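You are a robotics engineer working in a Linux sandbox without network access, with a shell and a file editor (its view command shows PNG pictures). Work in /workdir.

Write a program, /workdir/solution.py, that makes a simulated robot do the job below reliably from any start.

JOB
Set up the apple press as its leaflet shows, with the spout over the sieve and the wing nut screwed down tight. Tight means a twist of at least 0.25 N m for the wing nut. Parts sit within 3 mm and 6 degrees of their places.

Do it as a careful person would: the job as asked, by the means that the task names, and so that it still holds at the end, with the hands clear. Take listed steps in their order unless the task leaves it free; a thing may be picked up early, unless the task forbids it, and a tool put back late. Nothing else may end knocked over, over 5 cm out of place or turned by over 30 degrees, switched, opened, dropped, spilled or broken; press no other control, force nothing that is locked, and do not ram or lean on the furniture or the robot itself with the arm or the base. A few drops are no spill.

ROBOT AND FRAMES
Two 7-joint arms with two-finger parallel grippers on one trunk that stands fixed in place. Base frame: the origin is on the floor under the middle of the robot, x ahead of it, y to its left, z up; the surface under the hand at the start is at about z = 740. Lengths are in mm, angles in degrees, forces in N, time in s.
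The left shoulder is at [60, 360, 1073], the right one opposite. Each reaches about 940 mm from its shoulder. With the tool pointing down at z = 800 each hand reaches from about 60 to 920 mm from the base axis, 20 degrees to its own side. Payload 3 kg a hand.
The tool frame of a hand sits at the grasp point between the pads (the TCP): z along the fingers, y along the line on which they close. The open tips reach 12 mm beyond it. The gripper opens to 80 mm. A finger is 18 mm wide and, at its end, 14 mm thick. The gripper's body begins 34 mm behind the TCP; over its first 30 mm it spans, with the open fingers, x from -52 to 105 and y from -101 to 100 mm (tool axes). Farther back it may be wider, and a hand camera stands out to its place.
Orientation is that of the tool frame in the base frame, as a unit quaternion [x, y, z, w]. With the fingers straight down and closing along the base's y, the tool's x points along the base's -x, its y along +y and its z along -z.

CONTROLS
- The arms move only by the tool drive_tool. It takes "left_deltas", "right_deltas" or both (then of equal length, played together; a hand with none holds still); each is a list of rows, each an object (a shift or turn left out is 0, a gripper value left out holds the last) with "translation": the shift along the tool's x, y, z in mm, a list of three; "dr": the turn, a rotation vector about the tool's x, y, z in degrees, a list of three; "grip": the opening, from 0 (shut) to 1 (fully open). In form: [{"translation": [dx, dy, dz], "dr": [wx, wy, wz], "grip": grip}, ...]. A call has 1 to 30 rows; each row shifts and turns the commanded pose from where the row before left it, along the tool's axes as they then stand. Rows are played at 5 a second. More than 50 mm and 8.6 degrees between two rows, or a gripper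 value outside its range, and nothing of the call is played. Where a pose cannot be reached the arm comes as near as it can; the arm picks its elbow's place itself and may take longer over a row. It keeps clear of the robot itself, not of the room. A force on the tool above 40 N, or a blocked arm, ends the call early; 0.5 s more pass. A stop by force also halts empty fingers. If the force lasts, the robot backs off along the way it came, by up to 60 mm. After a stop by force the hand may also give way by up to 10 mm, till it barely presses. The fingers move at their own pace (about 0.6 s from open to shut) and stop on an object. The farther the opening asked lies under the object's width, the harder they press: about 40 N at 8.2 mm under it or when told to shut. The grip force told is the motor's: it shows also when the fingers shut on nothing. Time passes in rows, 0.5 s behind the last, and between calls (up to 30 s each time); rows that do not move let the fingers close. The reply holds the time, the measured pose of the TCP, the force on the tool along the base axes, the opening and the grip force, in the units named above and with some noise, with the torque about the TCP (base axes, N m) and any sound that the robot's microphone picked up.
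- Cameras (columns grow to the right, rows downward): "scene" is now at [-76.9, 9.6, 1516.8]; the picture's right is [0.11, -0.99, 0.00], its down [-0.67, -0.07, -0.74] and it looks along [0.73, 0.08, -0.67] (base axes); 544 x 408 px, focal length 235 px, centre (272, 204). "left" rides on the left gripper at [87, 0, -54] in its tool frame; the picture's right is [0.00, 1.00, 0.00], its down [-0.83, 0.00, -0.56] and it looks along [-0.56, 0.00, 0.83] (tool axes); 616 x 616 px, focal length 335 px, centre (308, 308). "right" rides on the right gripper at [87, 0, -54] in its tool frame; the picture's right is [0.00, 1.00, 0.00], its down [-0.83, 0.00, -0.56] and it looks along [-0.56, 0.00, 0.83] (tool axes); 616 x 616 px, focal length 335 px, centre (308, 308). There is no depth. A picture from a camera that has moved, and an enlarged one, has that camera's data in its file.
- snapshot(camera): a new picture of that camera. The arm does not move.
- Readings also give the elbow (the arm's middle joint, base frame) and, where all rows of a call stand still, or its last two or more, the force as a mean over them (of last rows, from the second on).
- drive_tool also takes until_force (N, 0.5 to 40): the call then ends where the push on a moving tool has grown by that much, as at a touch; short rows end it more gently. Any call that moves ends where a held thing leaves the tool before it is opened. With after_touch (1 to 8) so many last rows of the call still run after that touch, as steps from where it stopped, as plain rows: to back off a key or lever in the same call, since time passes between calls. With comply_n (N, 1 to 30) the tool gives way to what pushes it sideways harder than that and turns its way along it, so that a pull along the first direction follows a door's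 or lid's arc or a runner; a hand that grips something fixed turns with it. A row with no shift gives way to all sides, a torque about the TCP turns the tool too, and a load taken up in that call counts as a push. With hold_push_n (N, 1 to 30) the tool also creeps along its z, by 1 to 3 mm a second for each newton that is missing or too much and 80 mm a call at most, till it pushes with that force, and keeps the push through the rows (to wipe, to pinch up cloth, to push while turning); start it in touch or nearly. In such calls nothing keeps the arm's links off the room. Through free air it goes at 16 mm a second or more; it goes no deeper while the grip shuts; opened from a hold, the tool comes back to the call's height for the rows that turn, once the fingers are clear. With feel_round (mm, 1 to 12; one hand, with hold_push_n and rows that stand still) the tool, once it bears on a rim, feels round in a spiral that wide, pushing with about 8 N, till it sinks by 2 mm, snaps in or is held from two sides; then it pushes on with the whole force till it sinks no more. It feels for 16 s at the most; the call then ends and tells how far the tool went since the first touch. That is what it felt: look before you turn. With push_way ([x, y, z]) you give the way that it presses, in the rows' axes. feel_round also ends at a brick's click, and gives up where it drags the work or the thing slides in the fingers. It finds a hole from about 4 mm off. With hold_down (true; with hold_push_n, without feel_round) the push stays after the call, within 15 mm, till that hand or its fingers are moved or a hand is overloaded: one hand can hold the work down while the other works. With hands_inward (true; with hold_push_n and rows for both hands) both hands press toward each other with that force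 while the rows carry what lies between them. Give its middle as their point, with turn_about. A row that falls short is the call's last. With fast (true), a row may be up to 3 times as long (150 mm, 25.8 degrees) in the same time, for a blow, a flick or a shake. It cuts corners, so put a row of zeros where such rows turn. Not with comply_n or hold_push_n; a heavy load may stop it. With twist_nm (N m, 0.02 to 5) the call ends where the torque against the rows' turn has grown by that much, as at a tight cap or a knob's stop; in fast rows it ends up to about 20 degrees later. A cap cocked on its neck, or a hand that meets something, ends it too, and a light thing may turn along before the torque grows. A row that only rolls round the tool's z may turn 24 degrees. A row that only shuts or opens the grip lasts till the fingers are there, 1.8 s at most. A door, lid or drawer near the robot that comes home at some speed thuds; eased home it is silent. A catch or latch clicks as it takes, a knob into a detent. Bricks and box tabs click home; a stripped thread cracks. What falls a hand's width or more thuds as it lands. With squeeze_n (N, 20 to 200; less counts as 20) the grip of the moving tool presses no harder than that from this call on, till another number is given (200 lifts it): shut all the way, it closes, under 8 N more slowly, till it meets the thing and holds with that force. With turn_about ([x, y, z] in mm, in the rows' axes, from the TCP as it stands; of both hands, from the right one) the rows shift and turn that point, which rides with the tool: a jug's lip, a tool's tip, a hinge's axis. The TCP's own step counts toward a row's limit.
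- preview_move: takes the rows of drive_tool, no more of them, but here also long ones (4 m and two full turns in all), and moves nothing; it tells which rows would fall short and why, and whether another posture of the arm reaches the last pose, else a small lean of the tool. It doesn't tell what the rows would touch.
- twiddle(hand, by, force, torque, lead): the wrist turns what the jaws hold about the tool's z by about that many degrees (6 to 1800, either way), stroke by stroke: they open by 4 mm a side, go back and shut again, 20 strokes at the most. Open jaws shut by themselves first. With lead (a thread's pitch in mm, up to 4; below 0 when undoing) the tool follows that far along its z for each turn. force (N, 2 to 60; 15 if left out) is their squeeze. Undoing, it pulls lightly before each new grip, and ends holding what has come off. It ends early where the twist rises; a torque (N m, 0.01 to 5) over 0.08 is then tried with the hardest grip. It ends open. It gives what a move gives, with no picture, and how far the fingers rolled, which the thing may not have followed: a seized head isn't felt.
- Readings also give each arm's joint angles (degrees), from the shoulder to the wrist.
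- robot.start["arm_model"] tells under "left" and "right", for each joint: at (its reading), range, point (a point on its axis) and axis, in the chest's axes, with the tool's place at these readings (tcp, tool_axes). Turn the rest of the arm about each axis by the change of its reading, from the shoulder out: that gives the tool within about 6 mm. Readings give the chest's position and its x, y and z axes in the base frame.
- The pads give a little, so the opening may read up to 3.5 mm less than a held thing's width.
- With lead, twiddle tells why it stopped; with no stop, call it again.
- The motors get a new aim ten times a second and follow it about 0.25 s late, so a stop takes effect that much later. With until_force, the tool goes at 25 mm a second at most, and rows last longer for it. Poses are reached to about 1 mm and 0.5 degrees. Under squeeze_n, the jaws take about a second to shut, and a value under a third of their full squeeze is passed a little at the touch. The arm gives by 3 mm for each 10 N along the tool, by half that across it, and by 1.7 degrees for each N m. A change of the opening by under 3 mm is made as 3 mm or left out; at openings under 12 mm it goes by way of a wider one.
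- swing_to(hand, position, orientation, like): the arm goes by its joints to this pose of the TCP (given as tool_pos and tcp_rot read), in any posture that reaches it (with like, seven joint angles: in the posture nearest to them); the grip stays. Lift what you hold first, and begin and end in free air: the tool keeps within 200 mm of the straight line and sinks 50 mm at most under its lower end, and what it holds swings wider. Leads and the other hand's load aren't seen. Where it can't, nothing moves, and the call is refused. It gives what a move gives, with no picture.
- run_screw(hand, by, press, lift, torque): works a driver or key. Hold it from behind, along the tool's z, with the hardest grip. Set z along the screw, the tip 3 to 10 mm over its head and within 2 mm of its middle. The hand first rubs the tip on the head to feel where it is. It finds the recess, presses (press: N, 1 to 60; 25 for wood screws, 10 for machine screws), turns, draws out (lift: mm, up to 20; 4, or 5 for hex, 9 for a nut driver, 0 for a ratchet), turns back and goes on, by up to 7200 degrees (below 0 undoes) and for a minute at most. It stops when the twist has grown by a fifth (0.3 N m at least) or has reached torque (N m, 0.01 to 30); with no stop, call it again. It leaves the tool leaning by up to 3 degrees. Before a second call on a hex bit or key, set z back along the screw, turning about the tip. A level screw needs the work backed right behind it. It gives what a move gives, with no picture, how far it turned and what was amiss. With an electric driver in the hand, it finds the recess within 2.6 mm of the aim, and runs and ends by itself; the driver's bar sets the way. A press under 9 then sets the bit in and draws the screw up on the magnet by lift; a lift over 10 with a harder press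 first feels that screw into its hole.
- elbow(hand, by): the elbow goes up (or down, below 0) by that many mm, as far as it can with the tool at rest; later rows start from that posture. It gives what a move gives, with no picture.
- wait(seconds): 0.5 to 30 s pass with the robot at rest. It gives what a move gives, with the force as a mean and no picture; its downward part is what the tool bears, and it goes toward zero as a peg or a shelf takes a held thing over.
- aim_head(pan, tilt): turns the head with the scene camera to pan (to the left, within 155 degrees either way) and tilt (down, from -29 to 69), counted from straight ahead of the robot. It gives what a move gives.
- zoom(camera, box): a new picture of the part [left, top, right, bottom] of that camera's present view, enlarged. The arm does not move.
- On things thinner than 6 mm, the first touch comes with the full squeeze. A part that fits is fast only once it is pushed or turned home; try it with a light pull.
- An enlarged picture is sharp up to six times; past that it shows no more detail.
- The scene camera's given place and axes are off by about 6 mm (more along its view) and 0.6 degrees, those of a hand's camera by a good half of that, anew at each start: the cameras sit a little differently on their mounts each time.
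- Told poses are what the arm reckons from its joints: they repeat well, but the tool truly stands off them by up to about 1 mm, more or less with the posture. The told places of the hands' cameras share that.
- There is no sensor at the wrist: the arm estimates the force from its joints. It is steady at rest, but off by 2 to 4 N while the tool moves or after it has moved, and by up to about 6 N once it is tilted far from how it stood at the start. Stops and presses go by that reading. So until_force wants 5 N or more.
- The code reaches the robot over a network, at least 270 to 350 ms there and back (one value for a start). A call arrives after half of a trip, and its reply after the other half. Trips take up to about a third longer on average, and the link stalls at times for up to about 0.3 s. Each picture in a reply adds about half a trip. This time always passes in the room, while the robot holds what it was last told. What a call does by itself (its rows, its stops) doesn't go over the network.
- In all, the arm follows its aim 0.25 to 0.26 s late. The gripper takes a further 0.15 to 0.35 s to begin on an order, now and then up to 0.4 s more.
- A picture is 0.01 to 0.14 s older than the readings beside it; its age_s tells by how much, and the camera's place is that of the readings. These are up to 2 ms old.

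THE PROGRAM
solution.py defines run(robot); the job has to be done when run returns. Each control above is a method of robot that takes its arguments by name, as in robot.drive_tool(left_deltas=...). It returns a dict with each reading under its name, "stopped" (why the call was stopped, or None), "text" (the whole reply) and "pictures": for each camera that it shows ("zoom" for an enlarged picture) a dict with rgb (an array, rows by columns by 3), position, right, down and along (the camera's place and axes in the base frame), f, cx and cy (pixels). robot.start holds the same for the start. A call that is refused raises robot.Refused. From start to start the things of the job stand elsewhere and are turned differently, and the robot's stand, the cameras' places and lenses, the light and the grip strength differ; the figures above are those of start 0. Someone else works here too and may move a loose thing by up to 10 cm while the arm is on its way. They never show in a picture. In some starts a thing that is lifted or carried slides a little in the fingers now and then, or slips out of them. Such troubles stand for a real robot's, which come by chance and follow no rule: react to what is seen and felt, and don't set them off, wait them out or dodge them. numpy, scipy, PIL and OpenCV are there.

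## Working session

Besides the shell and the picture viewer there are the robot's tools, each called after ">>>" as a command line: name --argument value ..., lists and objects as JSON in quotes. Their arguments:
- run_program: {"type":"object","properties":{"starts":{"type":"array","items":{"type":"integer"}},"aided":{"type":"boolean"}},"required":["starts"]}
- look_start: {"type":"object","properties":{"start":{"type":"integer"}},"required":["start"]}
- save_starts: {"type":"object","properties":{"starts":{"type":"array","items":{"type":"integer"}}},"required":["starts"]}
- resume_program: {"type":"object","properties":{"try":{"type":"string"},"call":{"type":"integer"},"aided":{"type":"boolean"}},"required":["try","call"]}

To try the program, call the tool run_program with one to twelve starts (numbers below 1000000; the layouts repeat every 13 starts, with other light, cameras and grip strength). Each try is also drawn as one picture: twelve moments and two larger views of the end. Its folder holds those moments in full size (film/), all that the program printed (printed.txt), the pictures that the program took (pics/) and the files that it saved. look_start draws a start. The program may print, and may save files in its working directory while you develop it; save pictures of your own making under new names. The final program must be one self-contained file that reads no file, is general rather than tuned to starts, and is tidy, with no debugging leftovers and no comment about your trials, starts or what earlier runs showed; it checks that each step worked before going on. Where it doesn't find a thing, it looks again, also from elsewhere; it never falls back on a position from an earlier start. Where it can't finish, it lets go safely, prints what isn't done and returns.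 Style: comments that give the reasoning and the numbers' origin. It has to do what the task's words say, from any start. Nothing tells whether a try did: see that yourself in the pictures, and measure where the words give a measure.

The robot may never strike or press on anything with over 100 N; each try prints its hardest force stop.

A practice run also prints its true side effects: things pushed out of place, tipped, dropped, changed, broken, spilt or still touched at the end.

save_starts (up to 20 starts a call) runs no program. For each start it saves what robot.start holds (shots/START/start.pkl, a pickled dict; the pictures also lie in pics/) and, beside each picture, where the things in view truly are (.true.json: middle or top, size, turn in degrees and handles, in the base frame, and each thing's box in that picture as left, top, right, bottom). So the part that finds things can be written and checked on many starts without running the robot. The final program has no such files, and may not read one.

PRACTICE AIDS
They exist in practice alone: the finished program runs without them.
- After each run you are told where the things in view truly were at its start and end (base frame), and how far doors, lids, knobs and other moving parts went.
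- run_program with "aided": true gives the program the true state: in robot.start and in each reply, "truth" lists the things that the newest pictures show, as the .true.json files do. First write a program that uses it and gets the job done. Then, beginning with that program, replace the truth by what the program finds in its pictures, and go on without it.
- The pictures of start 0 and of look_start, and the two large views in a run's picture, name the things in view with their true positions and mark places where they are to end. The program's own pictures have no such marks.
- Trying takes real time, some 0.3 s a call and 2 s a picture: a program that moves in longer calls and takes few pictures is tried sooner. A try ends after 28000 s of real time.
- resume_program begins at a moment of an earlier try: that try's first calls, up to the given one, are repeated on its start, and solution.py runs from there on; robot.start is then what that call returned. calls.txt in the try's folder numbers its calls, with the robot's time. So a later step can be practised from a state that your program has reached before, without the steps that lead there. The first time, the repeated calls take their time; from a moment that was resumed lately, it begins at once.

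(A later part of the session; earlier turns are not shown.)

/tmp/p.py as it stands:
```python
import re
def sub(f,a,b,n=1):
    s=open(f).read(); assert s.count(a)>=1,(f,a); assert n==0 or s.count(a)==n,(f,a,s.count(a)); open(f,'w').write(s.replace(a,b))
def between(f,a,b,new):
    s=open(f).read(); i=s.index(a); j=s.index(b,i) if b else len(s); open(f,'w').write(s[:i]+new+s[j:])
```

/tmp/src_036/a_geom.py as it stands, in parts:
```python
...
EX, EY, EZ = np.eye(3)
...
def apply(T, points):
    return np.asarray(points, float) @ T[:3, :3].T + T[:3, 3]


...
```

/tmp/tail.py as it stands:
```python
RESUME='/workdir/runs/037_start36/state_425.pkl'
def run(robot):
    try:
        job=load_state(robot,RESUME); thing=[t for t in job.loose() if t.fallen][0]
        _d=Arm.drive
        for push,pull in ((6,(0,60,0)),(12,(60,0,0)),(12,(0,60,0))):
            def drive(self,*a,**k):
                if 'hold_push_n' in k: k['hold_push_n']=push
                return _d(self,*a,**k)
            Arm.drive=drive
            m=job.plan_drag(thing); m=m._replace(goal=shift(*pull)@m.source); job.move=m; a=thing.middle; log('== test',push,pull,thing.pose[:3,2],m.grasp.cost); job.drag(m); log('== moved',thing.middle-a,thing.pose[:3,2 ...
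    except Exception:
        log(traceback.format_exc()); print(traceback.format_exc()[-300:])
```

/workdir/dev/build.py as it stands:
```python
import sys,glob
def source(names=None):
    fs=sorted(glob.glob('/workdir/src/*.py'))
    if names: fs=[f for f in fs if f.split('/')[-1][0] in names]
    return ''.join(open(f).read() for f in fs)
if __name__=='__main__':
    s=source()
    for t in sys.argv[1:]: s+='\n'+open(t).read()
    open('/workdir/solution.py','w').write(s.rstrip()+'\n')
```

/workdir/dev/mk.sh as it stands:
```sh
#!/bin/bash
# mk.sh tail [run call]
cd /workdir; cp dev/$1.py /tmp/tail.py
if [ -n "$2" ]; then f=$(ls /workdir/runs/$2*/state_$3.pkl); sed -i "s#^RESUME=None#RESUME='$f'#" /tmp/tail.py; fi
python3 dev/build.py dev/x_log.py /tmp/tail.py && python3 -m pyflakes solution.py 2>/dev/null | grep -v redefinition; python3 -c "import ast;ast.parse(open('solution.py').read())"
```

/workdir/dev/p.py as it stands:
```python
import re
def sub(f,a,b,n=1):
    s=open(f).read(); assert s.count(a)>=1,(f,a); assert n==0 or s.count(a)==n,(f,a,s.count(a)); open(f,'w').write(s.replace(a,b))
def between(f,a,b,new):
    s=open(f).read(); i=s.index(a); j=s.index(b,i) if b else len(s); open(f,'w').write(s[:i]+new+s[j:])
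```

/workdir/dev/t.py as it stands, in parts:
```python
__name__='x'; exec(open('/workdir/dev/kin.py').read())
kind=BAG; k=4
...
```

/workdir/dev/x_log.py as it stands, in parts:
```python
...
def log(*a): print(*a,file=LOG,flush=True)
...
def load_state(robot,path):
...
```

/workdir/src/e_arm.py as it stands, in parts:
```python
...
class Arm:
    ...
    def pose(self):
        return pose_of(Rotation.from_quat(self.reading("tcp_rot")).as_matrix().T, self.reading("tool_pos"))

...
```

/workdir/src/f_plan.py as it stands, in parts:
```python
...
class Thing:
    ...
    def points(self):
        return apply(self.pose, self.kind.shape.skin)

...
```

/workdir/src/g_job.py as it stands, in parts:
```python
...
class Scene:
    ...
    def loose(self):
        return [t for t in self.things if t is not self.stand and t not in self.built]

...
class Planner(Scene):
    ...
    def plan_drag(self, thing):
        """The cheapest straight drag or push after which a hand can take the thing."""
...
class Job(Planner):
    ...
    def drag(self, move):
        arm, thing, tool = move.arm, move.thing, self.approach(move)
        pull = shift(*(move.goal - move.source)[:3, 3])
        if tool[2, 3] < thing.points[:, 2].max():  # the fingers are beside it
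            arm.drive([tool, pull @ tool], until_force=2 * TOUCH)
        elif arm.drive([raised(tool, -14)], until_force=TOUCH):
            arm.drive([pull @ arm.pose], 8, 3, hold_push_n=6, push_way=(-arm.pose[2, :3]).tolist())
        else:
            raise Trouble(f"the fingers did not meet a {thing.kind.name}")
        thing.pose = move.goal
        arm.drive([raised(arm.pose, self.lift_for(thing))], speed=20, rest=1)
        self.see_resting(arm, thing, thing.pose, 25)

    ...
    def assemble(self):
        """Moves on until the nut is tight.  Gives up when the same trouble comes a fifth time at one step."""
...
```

```bash
cd /workdir/src && cat > /tmp/e1.py <<'EOF'
import sys; sys.path.insert(0,'/workdir/dev')
from p import *
sub('g_job.py','''        if tool[2, 3] < thing.points[:, 2].max():  # the fingers are beside it
''','''        if thing.fallen and apply(tool, 12 * EZ)[2] < thing.points[:, 2].max():  # the fingertips are beside it
''')
EOF
python3 /tmp/e1.py; cd ..; cat > dev/x_t.py <<'EOF'
RESUME=None
class Done(Exception): pass
_acc=Job.accept
def accept(self,*a):
    r=_acc(self,*a)
    if r: raise Done()
    return r
Job.accept=accept
def run(robot):
    try:
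        job=load_state(robot,RESUME); thing=[t for t in job.loose() if t.fallen][0]
        m=job.plan_drag(thing); job.move=m; a=thing.middle; log('== test',thing.pose[:3,2],m.grasp.cost,(m.goal-m.source)[:3,3]); job.drag(m); log('== moved',thing.middle-a,thing.pose[:3,2])
        job.assemble()
    except Done: log('== done one')
    except Exception:
        log(traceback.format_exc()); print(traceback.format_exc()[-300:])
EOF
bash dev/mk.sh x_t 037_start36 461
```

```text
(no output)
```

>>> resume_program --try "037_start36" --call 461 --aided true

```text
start 36: the program ran to its end; ended at 1371 s after 63 calls; force stops 0; side effects: press beaker was dropped, not set down; press bag1 was dropped, not set down; press cage was dropped, not set down; press bag2 was dropped, not set down; picture: runs/043_start36/film.png
truly, at the start (base frame, mm): press stand middle [577.0, 53.0, 873.0], turned -86.0 degrees; juice beaker middle [505.0, 498.0, 765.0], turned 88.0 degrees; juice sieve middle [542.0, 291.0, 753.0], turned -93.0 degrees; drip pan middle [785.0, 258.0, 751.0], turned -94.0 degrees; slatted cage middle [791.0, -158.0, 780.0], turned 42.0 degrees; apple pulp bag middle [619.0, 197.0, 776.0], turned -177.0 degrees; half-moon board middle [671.0, -472.0, 756.0], turned -176.0 degrees; apple pulp bag middle [754.0, 433.0, 776.0], turned 110.0 degrees; half-moon board middle [775.0, -357.0, 756.0], turned 101.0 degrees; pressing block middle [493.0, -146.0, 750.0], turned -85.0 degrees; pressing block middle [454.0, -254.0, 750.0], turned -81.0 degrees; pressing block middle [587.0, -174.0, 750.0], turned 134.0 degrees; pressing block middle [609.0, -285.0, 750.0], turned 115.0 degrees; pressure plate middle [511.0, -379.0, 750.0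], turned 161.0 degrees; wing nut middle [583.0, 457.0, 755.0], turned 90.0 degrees
truly, at the end (base frame, mm): press stand middle [577.0, 53.0, 873.0], turned -86.0 degrees; juice beaker middle [504.0, 48.0, 783.0], turned 21.0 degrees; juice sieve middle [503.0, 48.0, 803.0], turned -74.0 degrees; drip pan middle [596.0, 54.0, 831.0], turned -86.0 degrees; slatted cage middle [606.0, 56.0, 863.0], turned -103.0 degrees; apple pulp bag middle [636.0, 58.0, 859.0], turned -85.0 degrees; half-moon board middle [671.0, -472.0, 756.0], turned -176.0 degrees; apple pulp bag middle [579.0, 54.0, 859.0], turned 93.0 degrees; half-moon board middle [775.0, -357.0, 756.0], turned 101.0 degrees; pressing block middle [493.0, -146.0, 750.0], turned -85.0 degrees; pressing block middle [454.0, -254.0, 750.0], turned -81.0 degrees; pressing block middle [587.0, -174.0, 750.0], turned 134.0 degrees; pressing block middle [609.0, -285.0, 750.0], turned 115.0 degrees; pressure plate middle [511.0, -379.0, 750.0], turned 161.0 degrees; wing nut middle [582.0, 379.0, 755.0], turned 88.0 degrees
```

```bash
cd /workdir && python3 dev/lg.py 043_start36 425 2000 2 | grep -v 'err\|fallen\|wait' | cut -c1-150
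```

```text
# 043_start36
 462 t=1203 r n=6 p=[429.7,-490.8,1110.1] F=[0.1,-1.6,0.5] o=0.0
 463 t=1209 l n=21 p=[795.6,400.6,867.9] F=[-1.4,-0.8,-0.8] o=0.0
 464 fit bag share=0.93 d=[-0.11 -0.18 -0. 0. 0. 0.03] at=[706.72 427.97 790.78] yaw=-107.1 tilt=88.8
 465 t=1214 l n=3 u p=[798.0,400.6,783.1] F=[-1.9,0.8,-1.4] o=0.0
 466 t=1216 l n=3 {'until_force': 14.0} p=[749.9,418.0,777.7] F=[-0.9,-2.0,-2.4] o=0.0
 467 t=1218 l n=6 p=[750.0,418.5,867.2] F=[-0.8,-1.2,-2.2] o=0.0
 468 fit bag share=0.93 d=[ 0.3 0.18 -0. 0. 0. 0.26] at=[672.18 451.63 790.78] yaw=-115.9 tilt=88.8
468 == search pulp bag
 469 t=1222 l n=9 p=[657.1,517.8,1034.0] F=[-1.5,0.1,-0.2] o=0.0
 471 t=1226 l n=12 p=[613.4,427.6,1033.7] F=[-1.7,-1.2,-2.1] o=0.0
 473 t=1229 l n=12 p=[678.2,350.0,1034.3] F=[-1.9,-1.3,-1.6] o=0.0
 475 t=1237 l n=30 p=[666.4,426.3,1046.4] F=[-1.6,-0.2,-1.4] o=0.0
 476 t=1238 l n=5 p=[665.8,433.3,1047.3] F=[-0.1,-1.3,-0.6] o=0.0
477 !! find_at pulp bag (array([706.29,439.26,765.7 ]),89)
 478 t=1245 l n=18 p=[656.4,518.8,1034.8] F=[-1.5,-0.2,-1.4] o=0.0
 481 t=1250 l n=12 p=[613.1,428.1,1034.3] F=[-2.1,-0.5,-0.9] o=0.0
 484 t=1255 l n=12 p=[677.4,349.6,1034.2] F=[-2.9,-1.4,-1.4] o=0.0
 487 t=1264 l n=30 p=[666.6,426.5,1046.0] F=[-0.6,-0.9,-1.8] o=0.0
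 488 t=1265 l n=5 p=[665.3,434.3,1047.1] F=[-1.0,1.3,-0.9] o=0.0
490 !! confirm pulp bag (array([706.22,439.31,765.5 ]),89,array([-0.15,-0.99,0.02])) truth ([706.0,439.0,765.0],90)
490 == moved [-35.89 18.32 0.16] [ 0.9 -0.44 0.02]
 491 t=1276 l n=26 p=[430.5,491.2,1110.2] F=[-2.0,-0.1,-0.9] o=0.0
 492 t=1282 swing l n=0 {'hand': 'left','position': [430.5,491.2,1110.2],'orientation': [0.003,1.0,0.0,0.001],'like': [-21.177201466920767,-29.0740846
492 == take pulp bag left g361 cost=1.4 from [671.73 451.88 790.99] yaw -116 to [686.62 290.3 780.22] yaw 120 cpu=19
 493 t=1288 l n=12 p=[702.4,433.2,907.0] F=[-1.5,-0.3,-2.1] o=80.0
 494 fit bag share=0.93 d=[ 0.41 0.7 -0. 0. 0. -0.1 ] at=[671.39 451.83 790.99] yaw=-116.1 tilt=88.9
 495 t=1295 l n=4 u p=[704.9,437.1,777.1] F=[-0.3,-1.5,-2.1] o=80.0
 496 t=1296 l n=1 u p=[705.7,437.6,772.7] F=[-1.6,-1.3,-0.5] o=80.0
 497 t=1297 l n=1 p=[705.8,438.0,772.4] F=[-1.9,-1.4,-1.0] o=72.0
 498 fit bag share=0.85 d=[-0.31 0.06 -0.06 -0.14 -0.02 0.5 ] at=[671.25 452.16 791.42] yaw=-116.7 tilt=89.2
 499 t=1300 l n=1 {'until_force': 14.0} p=[705.3,438.1,802.3] F=[-0.8,-0.1,-4.7] o=72.0
499 == lay_down
 500 t=1305 l n=20 p=[652.4,270.6,835.0] F=[-0.8,-1.2,-4.6] o=72.0
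 501 fit bag share=0.87 d=[-0. -0.01 0.01 -0. -0.01 0. ] at=[686.97 290.49 826.49] yaw=119.3 tilt=50.0
 502 t=1308 l n=2 u p=[651.4,270.4,785.6] F=[-0.9,-1.2,-2.4] o=72.0
 503 t=1309 l n=2 p=[651.4,270.2,785.8] F=[-0.8,-2.5,-0.3] o=80.0
 504 t=1313 l n=9 {'until_force': 14.0} p=[710.3,303.4,802.0] F=[-1.3,-1.8,-0.4] o=80.0
 505 t=1314 l n=2 p=[709.9,302.9,802.4] F=[-2.0,0.2,-0.5] o=80.0
 506 t=1321 l n=4 u p=[732.9,318.3,926.2] F=[-0.7,-1.6,0.0] o=80.0
 507 fit bag share=0.94 d=[ 0.22 -0.11 0. -0. 0. 0.1 ] at=[702.5 301.42 740. ] yaw=121.0 tilt=0.0
507 == take pulp bag left g42 cost=1.2 from [702.5 301.42 740. ] yaw 121 to [607.22 55.19 848.39] yaw -86 cpu=21
 508 t=1329 l n=26 p=[669.5,308.7,902.8] F=[-0.3,-1.7,-1.8] o=58.0
 509 fit bag share=0.97 d=[0.11 0.13 0.01 0. 0. 0.05] at=[701.85 301.54 740.01] yaw=121.1 tilt=0.0
 510 t=1334 l n=3 u p=[667.8,308.8,817.0] F=[-0.8,-0.3,-0.5] o=58.0
 511 t=1335 l n=1 u p=[667.5,309.2,812.9] F=[-0.9,-1.1,-0.6] o=58.0
 512 t=1337 l n=1 p=[667.4,309.9,812.5] F=[1.1,-1.5,-0.8] o=48.5
 513 fit bag share=0.94 d=[ 0.07 -0.44 0.06 0.07 -0.04 -0. ] at=[701.92 301.94 740.19] yaw=121.0 tilt=0.1
 514 t=1339 l n=1 {'until_force': 14.0} p=[666.9,309.3,842.7] F=[-1.3,-0.5,-3.4] o=48.5
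514 == put [607.22 55.19 823.39] -85.8
 515 t=1347 l n=30 p=[638.3,33.6,1109.3] F=[-0.7,-1.8,-5.1] o=48.5
 516 t=1348 elbow l n=0 {'hand': 'left','by': 15.362451007901427} p=[638.4,33.5,1108.3] F=[-0.1,-0.3,-4.5] o=48.5
 517 fit bag share=0.97 d=[-0.01 0.01 0.02 0. -0.02 -0.01] at=[ 611.24 56.86 1035.5 ] yaw=-86.0 tilt=0.4
 518 t=1355 l n=5 u p=[635.2,33.2,982.1] F=[-0.7,-0.3,-5.7] o=48.5
 519 fit bag share=0.97 d=[-0.03 -0. 0. 0.01 -0.02 -0.01] at=[607.78 56.71 909.45] yaw=-86.0 tilt=0.3
 520 t=1357 l n=2 p=[634.1,31.9,982.1] F=[-1.1,-0.4,-5.1] o=48.5
 521 t=1360 l n=2 u p=[634.7,31.7,921.0] F=[-1.7,-0.3,-2.6] o=48.5
 522 t=1362 l n=2 p=[634.3,30.9,920.9] F=[-2.2,-1.4,-2.4] o=58.5
 523 t=1370 l n=6 u p=[633.4,31.9,1108.0] F=[-0.9,-1.6,-1.2] o=58.5
 524 fit bag share=0.82 d=[ 0.4 -0.43 0. 0. 0. 0.65] at=[608.98 56.11 823.39] yaw=-85.2 tilt=0.0
 524 fit bag share=0.82 d=[1.4 0.93 0.19 0.01 0.28 0.66] at=[608.62 56.12 823.58] yaw=-85.2 tilt=0.3
 524 fit bag share=0.82 d=[ 0.06 0.41 0.23 0.29 -0.04 -0.02] at=[609.04 56.53 823.62] yaw=-85.2 tilt=0.3
 verdict pulp bag True [-1.1 1.6 0.1] 0.7 0.3
524 == done one
```

```bash
cd /workdir && bash dev/mk.sh x_run 037_start38 609
```

```text
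(no output)
```

>>> resume_program --try "037_start38" --call 609 --aided true

```text
start 38: the program ran to its end; ended at 1840 s after 146 calls; force stops 0; side effects: press pan was dropped, not set down; press cage was dropped, not set down; press nut was dropped, not set down; press bag2 was dropped, not set down; press beaker was dropped, not set down; picture: runs/044_start38/film.png
truly, at the start (base frame, mm): press stand middle [641.0, -30.0, 873.0], turned 94.0 degrees; juice beaker middle [517.0, 218.0, 765.0], turned 31.0 degrees; juice sieve middle [756.0, 347.0, 753.0], turned -83.0 degrees; drip pan middle [798.0, 210.0, 751.0], turned 91.0 degrees; slatted cage middle [756.0, -214.0, 780.0], turned -4.0 degrees; apple pulp bag middle [632.0, 215.0, 776.0], turned 75.0 degrees; half-moon board middle [662.0, -442.0, 756.0], turned -162.0 degrees; apple pulp bag middle [817.0, 465.0, 776.0], turned -146.0 degrees; half-moon board middle [867.0, -362.0, 756.0], turned 79.0 degrees; pressing block middle [639.0, -236.0, 750.0], turned 99.0 degrees; pressing block middle [468.0, -21.0, 750.0], turned 103.0 degrees; pressing block middle [517.0, -188.0, 750.0], turned 111.0 degrees; pressing block middle [580.0, -289.0, 750.0], turned -80.0 degrees; pressure plate middle [460.0, -478.0, 750.0], turned -121.0 degrees; wing nut middle [620.0, 411.0, 755.0], turned -160.0 degrees
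truly, at the end (base frame, mm): press stand middle [640.0, -30.0, 873.0], turned 95.0 degrees; juice beaker middle [714.0, -24.0, 783.0], turned 109.0 degrees; juice sieve middle [715.0, -23.0, 803.0], turned 132.0 degrees; drip pan middle [622.0, -32.0, 831.0], turned 96.0 degrees; slatted cage middle [611.0, -34.0, 863.0], turned 168.0 degrees; apple pulp bag middle [584.0, -34.0, 859.0], turned 95.0 degrees; half-moon board middle [638.0, -31.0, 911.0], turned -86.0 degrees; half-moon board middle [584.0, -35.0, 911.0], turned 95.0 degrees; pressing block middle [610.0, -10.0, 937.0], turned 5.0 degrees; pressing block middle [587.0, -35.0, 957.0], turned 94.0 degrees; pressing block middle [634.0, -31.0, 957.0], turned 95.0 degrees; pressing block middle [612.0, -55.0, 937.0], turned -175.0 degrees; pressure plate middle [610.0, -33.0, 977.0], turned -41.0 degrees; wing nut middle [611.0, -32.0, 1007.0], turned -60.0 degrees
```

```bash
cd /workdir && python3 dev/lg.py 044_start38 425 2000 0 | grep -v 'err\|fallen\|wait' | cut -c1-150;  bash dev/mk.sh x_run 037_start40 900
```

```text
# 044_start38
618 == lay_down
625 == search wing nut
634 !! find_at wing nut (array([647.36,481.04,755.86]),15)
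647 !! confirm wing nut (array([647.42,481.19,754.89]),15,array([-0.27,-0.96,-0.01])) truth ([648.0,481.0,754.0],90)
647 == take wing nut left g21 cost=0.4 from [635.24 465.33 755.06] yaw -38 to [611.02 -31.6 997.19] yaw -10 cpu=13
654 == put [611.02 -31.6 997.19] -10.5
 verdict wing nut True [ 0.3 0.3 -0.3] 163.5 0.4
672 == screw
755 == end cpu 16
```

>>> resume_program --try "037_start40" --call 900 --aided true

```text
start 40: the program ran to its end; ended at 2504 s after 160 calls; force stops 0; side effects: press bag2 was dropped, not set down; press nut was dropped, not set down; press plate was dropped, not set down; picture: runs/045_start40/film.png
truly, at the start (base frame, mm): press stand middle [580.0, 90.0, 873.0], turned -96.0 degrees; juice beaker middle [794.0, 202.0, 765.0], turned -84.0 degrees; juice sieve middle [496.0, 487.0, 753.0], turned 29.0 degrees; drip pan middle [645.0, 324.0, 751.0], turned -91.0 degrees; slatted cage middle [839.0, -210.0, 780.0], turned -39.0 degrees; apple pulp bag middle [623.0, 565.0, 776.0], turned -42.0 degrees; half-moon board middle [593.0, -390.0, 756.0], turned -63.0 degrees; apple pulp bag middle [803.0, 570.0, 776.0], turned -120.0 degrees; half-moon board middle [797.0, 91.0, 756.0], turned -14.0 degrees; pressing block middle [494.0, -323.0, 750.0], turned -95.0 degrees; pressing block middle [534.0, -109.0, 750.0], turned -27.0 degrees; pressing block middle [604.0, -188.0, 750.0], turned 92.0 degrees; pressing block middle [689.0, -96.0, 750.0], turned 50.0 degrees; pressure plate middle [485.0, -204.0, 750.0], turned 6.0 degrees; wing nut middle [475.0, 273.0, 755.0], turned -128.0 degrees
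truly, at the end (base frame, mm): press stand middle [580.0, 90.0, 873.0], turned -96.0 degrees; juice beaker middle [508.0, 98.0, 783.0], turned -79.0 degrees; juice sieve middle [508.0, 98.0, 803.0], turned 108.0 degrees; drip pan middle [598.0, 88.0, 831.0], turned -96.0 degrees; slatted cage middle [609.0, 86.0, 863.0], turned 13.0 degrees; apple pulp bag middle [584.0, 92.0, 859.0], turned 81.0 degrees; half-moon board middle [583.0, 90.0, 911.0], turned 84.0 degrees; half-moon board middle [638.0, 84.0, 911.0], turned -96.0 degrees; pressing block middle [587.0, 90.0, 957.0], turned -97.0 degrees; pressing block middle [614.0, 108.0, 937.0], turned 172.0 degrees; pressing block middle [609.0, 64.0, 937.0], turned -7.0 degrees; pressing block middle [634.0, 83.0, 957.0], turned 84.0 degrees; pressure plate middle [609.0, 87.0, 977.0], turned 45.0 degrees; wing nut middle [610.0, 87.0, 1007.0], turned 68.0 degrees
Looking again: no hand can get at a wing nut.
Looking again: a wing nut slipped out of the fingers.
```

```bash
cd /workdir && python3 dev/lg.py 045_start40 425 2000 0 | grep -v 'err\|fallen\|wait' | cut -c1-150
```

```text
# 045_start40
 verdict sieve True [ 0.1 -0.2 1.1] 0.0 0.1
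 verdict drip pan True [ 0.5 0.1 -0.3] 0.3 0.9
 verdict cage True [-1.2 -1. -0.1] 0.9 0.4
 verdict block True [ 0.8 0.6 -0.4] -0.1 1.0
 verdict pressure plate True [-1.2 0. -0.2] 0.0 0.4
914 == take wing nut left g20 cost=2.4 from [844.41 122.92 755.17] yaw -24 to [610.46 87.16 997.03] yaw 24 cpu=9
921 == put [610.46 87.16 997.03] 23.8
922 TROUBLE put a wing nut slipped out of the fingers
922 == recover
922 == search wing nut
931 !! find_at wing nut (array([755.9 ,144.98,755.38]),17)
944 !! confirm wing nut (array([756.01,145.05,755.31]),16,array([ 0.28,-0.96,-0.01])) truth ([756.0,145.0,755.0],90)
944 !! verdict wing nut False [ 138.5 73.2 -261.7] 25.6 90.4
944 == inspect
 verdict sieve True [ 0. -0.3 0.5] 0.0 0.3
 verdict drip pan True [ 0.5 0.2 -0.8] 0.3 0.9
 verdict cage True [-1.2 -0.9 -0.4] 0.9 0.2
 verdict block True [ 0.8 0.7 -0.3] -0.0 0.9
 verdict pressure plate True [-1.4 -0.3 -0.5] 0.0 0.8
957 == take wing nut left g11 cost=1.1 from [762.61 126.18 755.45] yaw 19 to [610.46 87.16 997.03] yaw -51 cpu=23
965 == put [610.46 87.16 997.03] -51.2
 verdict wing nut True [ 0.4 -0.1 -0.1] -42.7 0.5
975 == screw
1060 == end cpu 29
```

```bash
cd /workdir && cat dev/endcheck.py; ls runs/045_start40 | grep -v 'state\|find_\|conf_'; cat runs/045_start40/printed.txt | tail; cat src/a_geom.py
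```

```text
# end state from the last truth seen in a run (aided), relative to the stand
import sys,re
calls.txt
film
film.png
fits
log.txt
pics
printed.txt
solution.py
Looking again: no hand can get at a wing nut.
Looking again: a wing nut slipped out of the fingers.
import itertools
from collections import Counter, namedtuple
from contextlib import contextmanager
from functools import cached_property

import cv2
import numpy as np
from scipy import ndimage
from scipy.spatial import cKDTree
from scipy.spatial.transform import Rotation

# ======================================================================================
# Geometry.  Lengths in mm, angles in degrees, poses as 4 x 4 matrices.
# ======================================================================================
EX, EY, EZ = np.eye(3)
SAME = np.eye(4)


def norm(v):
    return np.linalg.norm(v, axis=-1)


def unit(v):
    return v / np.maximum(norm(v), 1e-9)[..., None]


def wrap(angle, period=360.0):
    return (angle + period / 2) % period - period / 2


def pose_of(axes, position=(0.0, 0.0, 0.0)):
    """The pose with these x, y and z axes, which need not be quite square."""
    T = np.eye(4)
    T[:3, :3] = Rotation.from_matrix(np.array(axes, float).T).as_matrix()
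    T[:3, 3] = position
    return T


def shift(x=0.0, y=0.0, z=0.0):
    T = np.eye(4)
    T[:3, 3] = x, y, z
    return T


def turn(rotvec):
    T = np.eye(4)
    T[:3, :3] = cv2.Rodrigues(np.radians(rotvec).astype(float))[0]
    return T


def inv(T):
    return np.linalg.inv(T)


def apply(T, points):
    return np.asarray(points, float) @ T[:3, :3].T + T[:3, 3]


def rotvec_of(T):
    return Rotation.from_matrix(T[..., :3, :3]).as_rotvec(degrees=True)


def heading(v):
    return float(np.degrees(np.arctan2(v[1], v[0])))


def yaw_of(T):
    return heading(T[:3, 0])


def tilt_of(T):
    return float(np.degrees(np.arccos(np.clip(T[2, 2], -1, 1))))


def flat_pose(x, y, z, yaw):
    return shift(x, y, z) @ turn(yaw * EZ)


def raised(T, by):
    return shift(z=by) @ T


def nudged(T, step):
    """T shifted by step[:3] and turned by step[3:] about its own origin, along the outer axes."""
    out = turn(step[3:]) @ T
    out[:3, 3] = T[:3, 3] + step[:3]
    return out


def difference(A, B):
    """The step that nudges B onto A."""
    return np.r_[A[:3, 3] - B[:3, 3], rotvec_of(A @ inv(B))]


def arc(radius, start=0.0, end=360.0, count=24):
    a = np.radians(np.linspace(start, end, count, endpoint=end - start < 360))
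    return np.c_[np.cos(a), np.sin(a)] * radius


def rectangle(x0, x1, y0, y1):
    return np.array([[x0, y0], [x1, y0], [x1, y1], [x0, y1]], float)


def span(half, step):
    """Values from -half to half, with 0 among them."""
    return np.arange(-(half // step), half // step + 1) * step


def grid(*axes):
    return np.stack(np.meshgrid(*axes, indexing="ij"), -1).reshape(-1, len(axes)).astype(float)


class Shape:
    """A rigid thing: convex solids (what hides), points on them (what is in the way), edges (what is seen).

    An edge sample is a point, the edge's direction, the normals of the two faces that meet there, the
    radius by which the edge is rounded, and a flag for a drawn line.  The point is on the rounding's axis.
    """

    def __init__(self):
        self.solids = []
        self.skin = np.zeros((0, 3))
        self.edges = np.zeros((0, 14))

    @cached_property
    def middle(self):
        return (self.skin.min(0) + self.skin.max(0)) / 2

    @cached_property
    def radius(self):
        return norm(self.skin - self.middle).max()

    def solid(self, outline, z0, z1, T=SAME):
        """A prism over a convex, anticlockwise outline."""
        side = np.roll(outline, -1, 0) - outline
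        normals = np.vstack([unit(np.c_[side[:, 1], -side[:, 0], np.zeros(len(side))]), -EZ, EZ])
        offsets = np.r_[(normals[:-2, :2] * outline).sum(1), -z0, z1]
        rim = np.vstack([np.linspace(p, p + s, int(norm(s) / 5) + 1, endpoint=False) for p, s in zip(outline, side)])
        inner = grid(*[np.arange(low + 4, high - 2, 8) for low, high in zip(outline.min(0), outline.max(0))])
        inner = inner[(inner @ normals[:-2, :2].T < offsets[:-2]).all(1)]
        layers = [(rim, z) for z in np.linspace(z0, z1, int((z1 - z0) / 12) + 2)] + [(inner, z0), (inner, z1)]
        self.skin = np.vstack([self.skin] + [apply(T, np.c_[flat, np.full(len(flat), z)]) for flat, z in layers])
        normals = normals @ T[:3, :3].T
        self.solids.append((normals, offsets + normals @ T[:3, 3]))
        return self

    def tube(self, inner, outer, z0, z1, start=0.0, end=360.0, count=16, T=SAME):
        """A round wall as a ring of convex pieces."""
        angles = np.linspace(start, end, count + 1)
        for a, b in zip(angles, angles[1:]):
            self.solid(np.vstack([arc(outer, a, b, 3), arc(inner, a, b, 2)[::-1]]), z0, z1, T)
        return self

    def edge(self, points, along, face_a, face_b, rounding=0.0, T=SAME, drawn=False):
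        vectors = [np.broadcast_to(v, points.shape) @ T[:3, :3].T for v in (along, face_a, face_b)]
        rows = np.hstack([apply(T, points), *vectors, np.tile([rounding, drawn], (len(points), 1))])
        self.edges = np.vstack([self.edges, rows])
        return self

    def line(self, p, q, face_a, face_b, rounding=0.0, T=SAME, step=3.0, drawn=False):
        p, q = np.array(p, float), np.array(q, float)
        count = max(2, int(norm(q - p) / step))
        points = p + np.outer((np.arange(count) + 1) / (count + 1), q - p)
        return self.edge(points, unit(q - p), face_a, face_b, rounding, T, drawn)

    def circle(self, radius, z, up=1, out=1, rounding=0.0, start=0.0, end=360.0, T=SAME, step=3.0):
        """The rim between a level face (facing up or down) and a round wall (facing out or in).
        The crease at a wall's foot shows as a lower rim would."""
        count = max(8, int(np.radians(end - start) * radius / step))
        radial = np.c_[arc(1.0, start, end, count), np.zeros(count)]
        points = radial * (radius - out * rounding) + (z - up * rounding) * EZ
        return self.edge(points, np.cross(EZ, radial), up * EZ, out * radial, rounding, T)

    def rod(self, radius, z0, z1, step=3.0, start=0.0, end=359.9):
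        """The outline of a round wall: three edges that are all rounding."""
        normals = np.c_[arc(1.0, start, end, 4), np.zeros(4)]
        for face_a, face_b in zip(normals, normals[1:]):
            self.line(z0 * EZ, z1 * EZ, face_a, face_b, radius, step=step)
        return self

    def slab(self, outline, z0, z1, rounding=0.0, T=SAME, bottom=True, step=3.0):
        """A convex prism with all its edges."""
        self.solid(outline, z0, z1, T)
        side = np.roll(outline, -1, 0) - outline
        normals = unit(np.c_[side[:, 1], -side[:, 0], np.zeros(len(side))])
        before = np.roll(normals, 1, 0)
        inward = (normals + before) / (1 + (normals * before).sum(1, keepdims=True))
        core = np.c_[outline, np.zeros(len(outline))] - rounding * inward
        low, high = (z0 + rounding) * EZ, (z1 - rounding) * EZ
        for p, q, normal, last in zip(core, np.roll(core, -1, 0), normals, before):
            self.line(p + high, q + high, EZ, normal, rounding, T, step)
            self.line(p + low, p + high, last, normal, rounding, T, step)
            if bottom:
                self.line(p + low, q + low, -EZ, normal, rounding, T, step)
        return self

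    @cached_property
    def planes(self):
        """The normals and offsets of all faces, and where each solid's faces begin."""
        normals, offsets = zip(*self.solids)
        return np.vstack(normals).T, np.concatenate(offsets), np.cumsum([0] + [len(o) for o in offsets[:-1]])

    def hides(self, T, points, eye, slack=0.4):
        """Which of the points are hidden from the eye by this shape, standing at T and shrunk by slack."""
        back = inv(T)
        local, eye = apply(back, points), apply(back, eye)
        sight = unit(eye - local)
        hidden = norm(np.cross(self.middle - eye, sight)) < self.radius if self.solids else np.zeros(len(points), bool)
        if hidden.any():
            normals, offsets, first = self.planes
            start = (local + 2.0 * sight)[hidden]  # 2 mm off the point, so that an edge is not hidden by its own faces
            rate = (eye - start) @ normals
            at = (offsets - slack - start @ normals) / np.where(np.abs(rate) < 1e-9, 1e-9, rate)
            enter = np.maximum.reduceat(np.where(rate < 0, at, 0.0), first, 1)
            leave = np.minimum.reduceat(np.where(rate >= 0, at, 1.0), first, 1)
            hidden[hidden] = (np.maximum(enter, 0.0) < np.minimum(leave, 1.0)).any(1)
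        return hidden

    def distance(self, T, points):
        """A lower bound of each point's distance from this shape standing at T; below 0 inside it."""
        normals, offsets, first = self.planes
        return np.maximum.reduceat(apply(inv(T), points) @ normals - offsets, first, 1).min(1)
```

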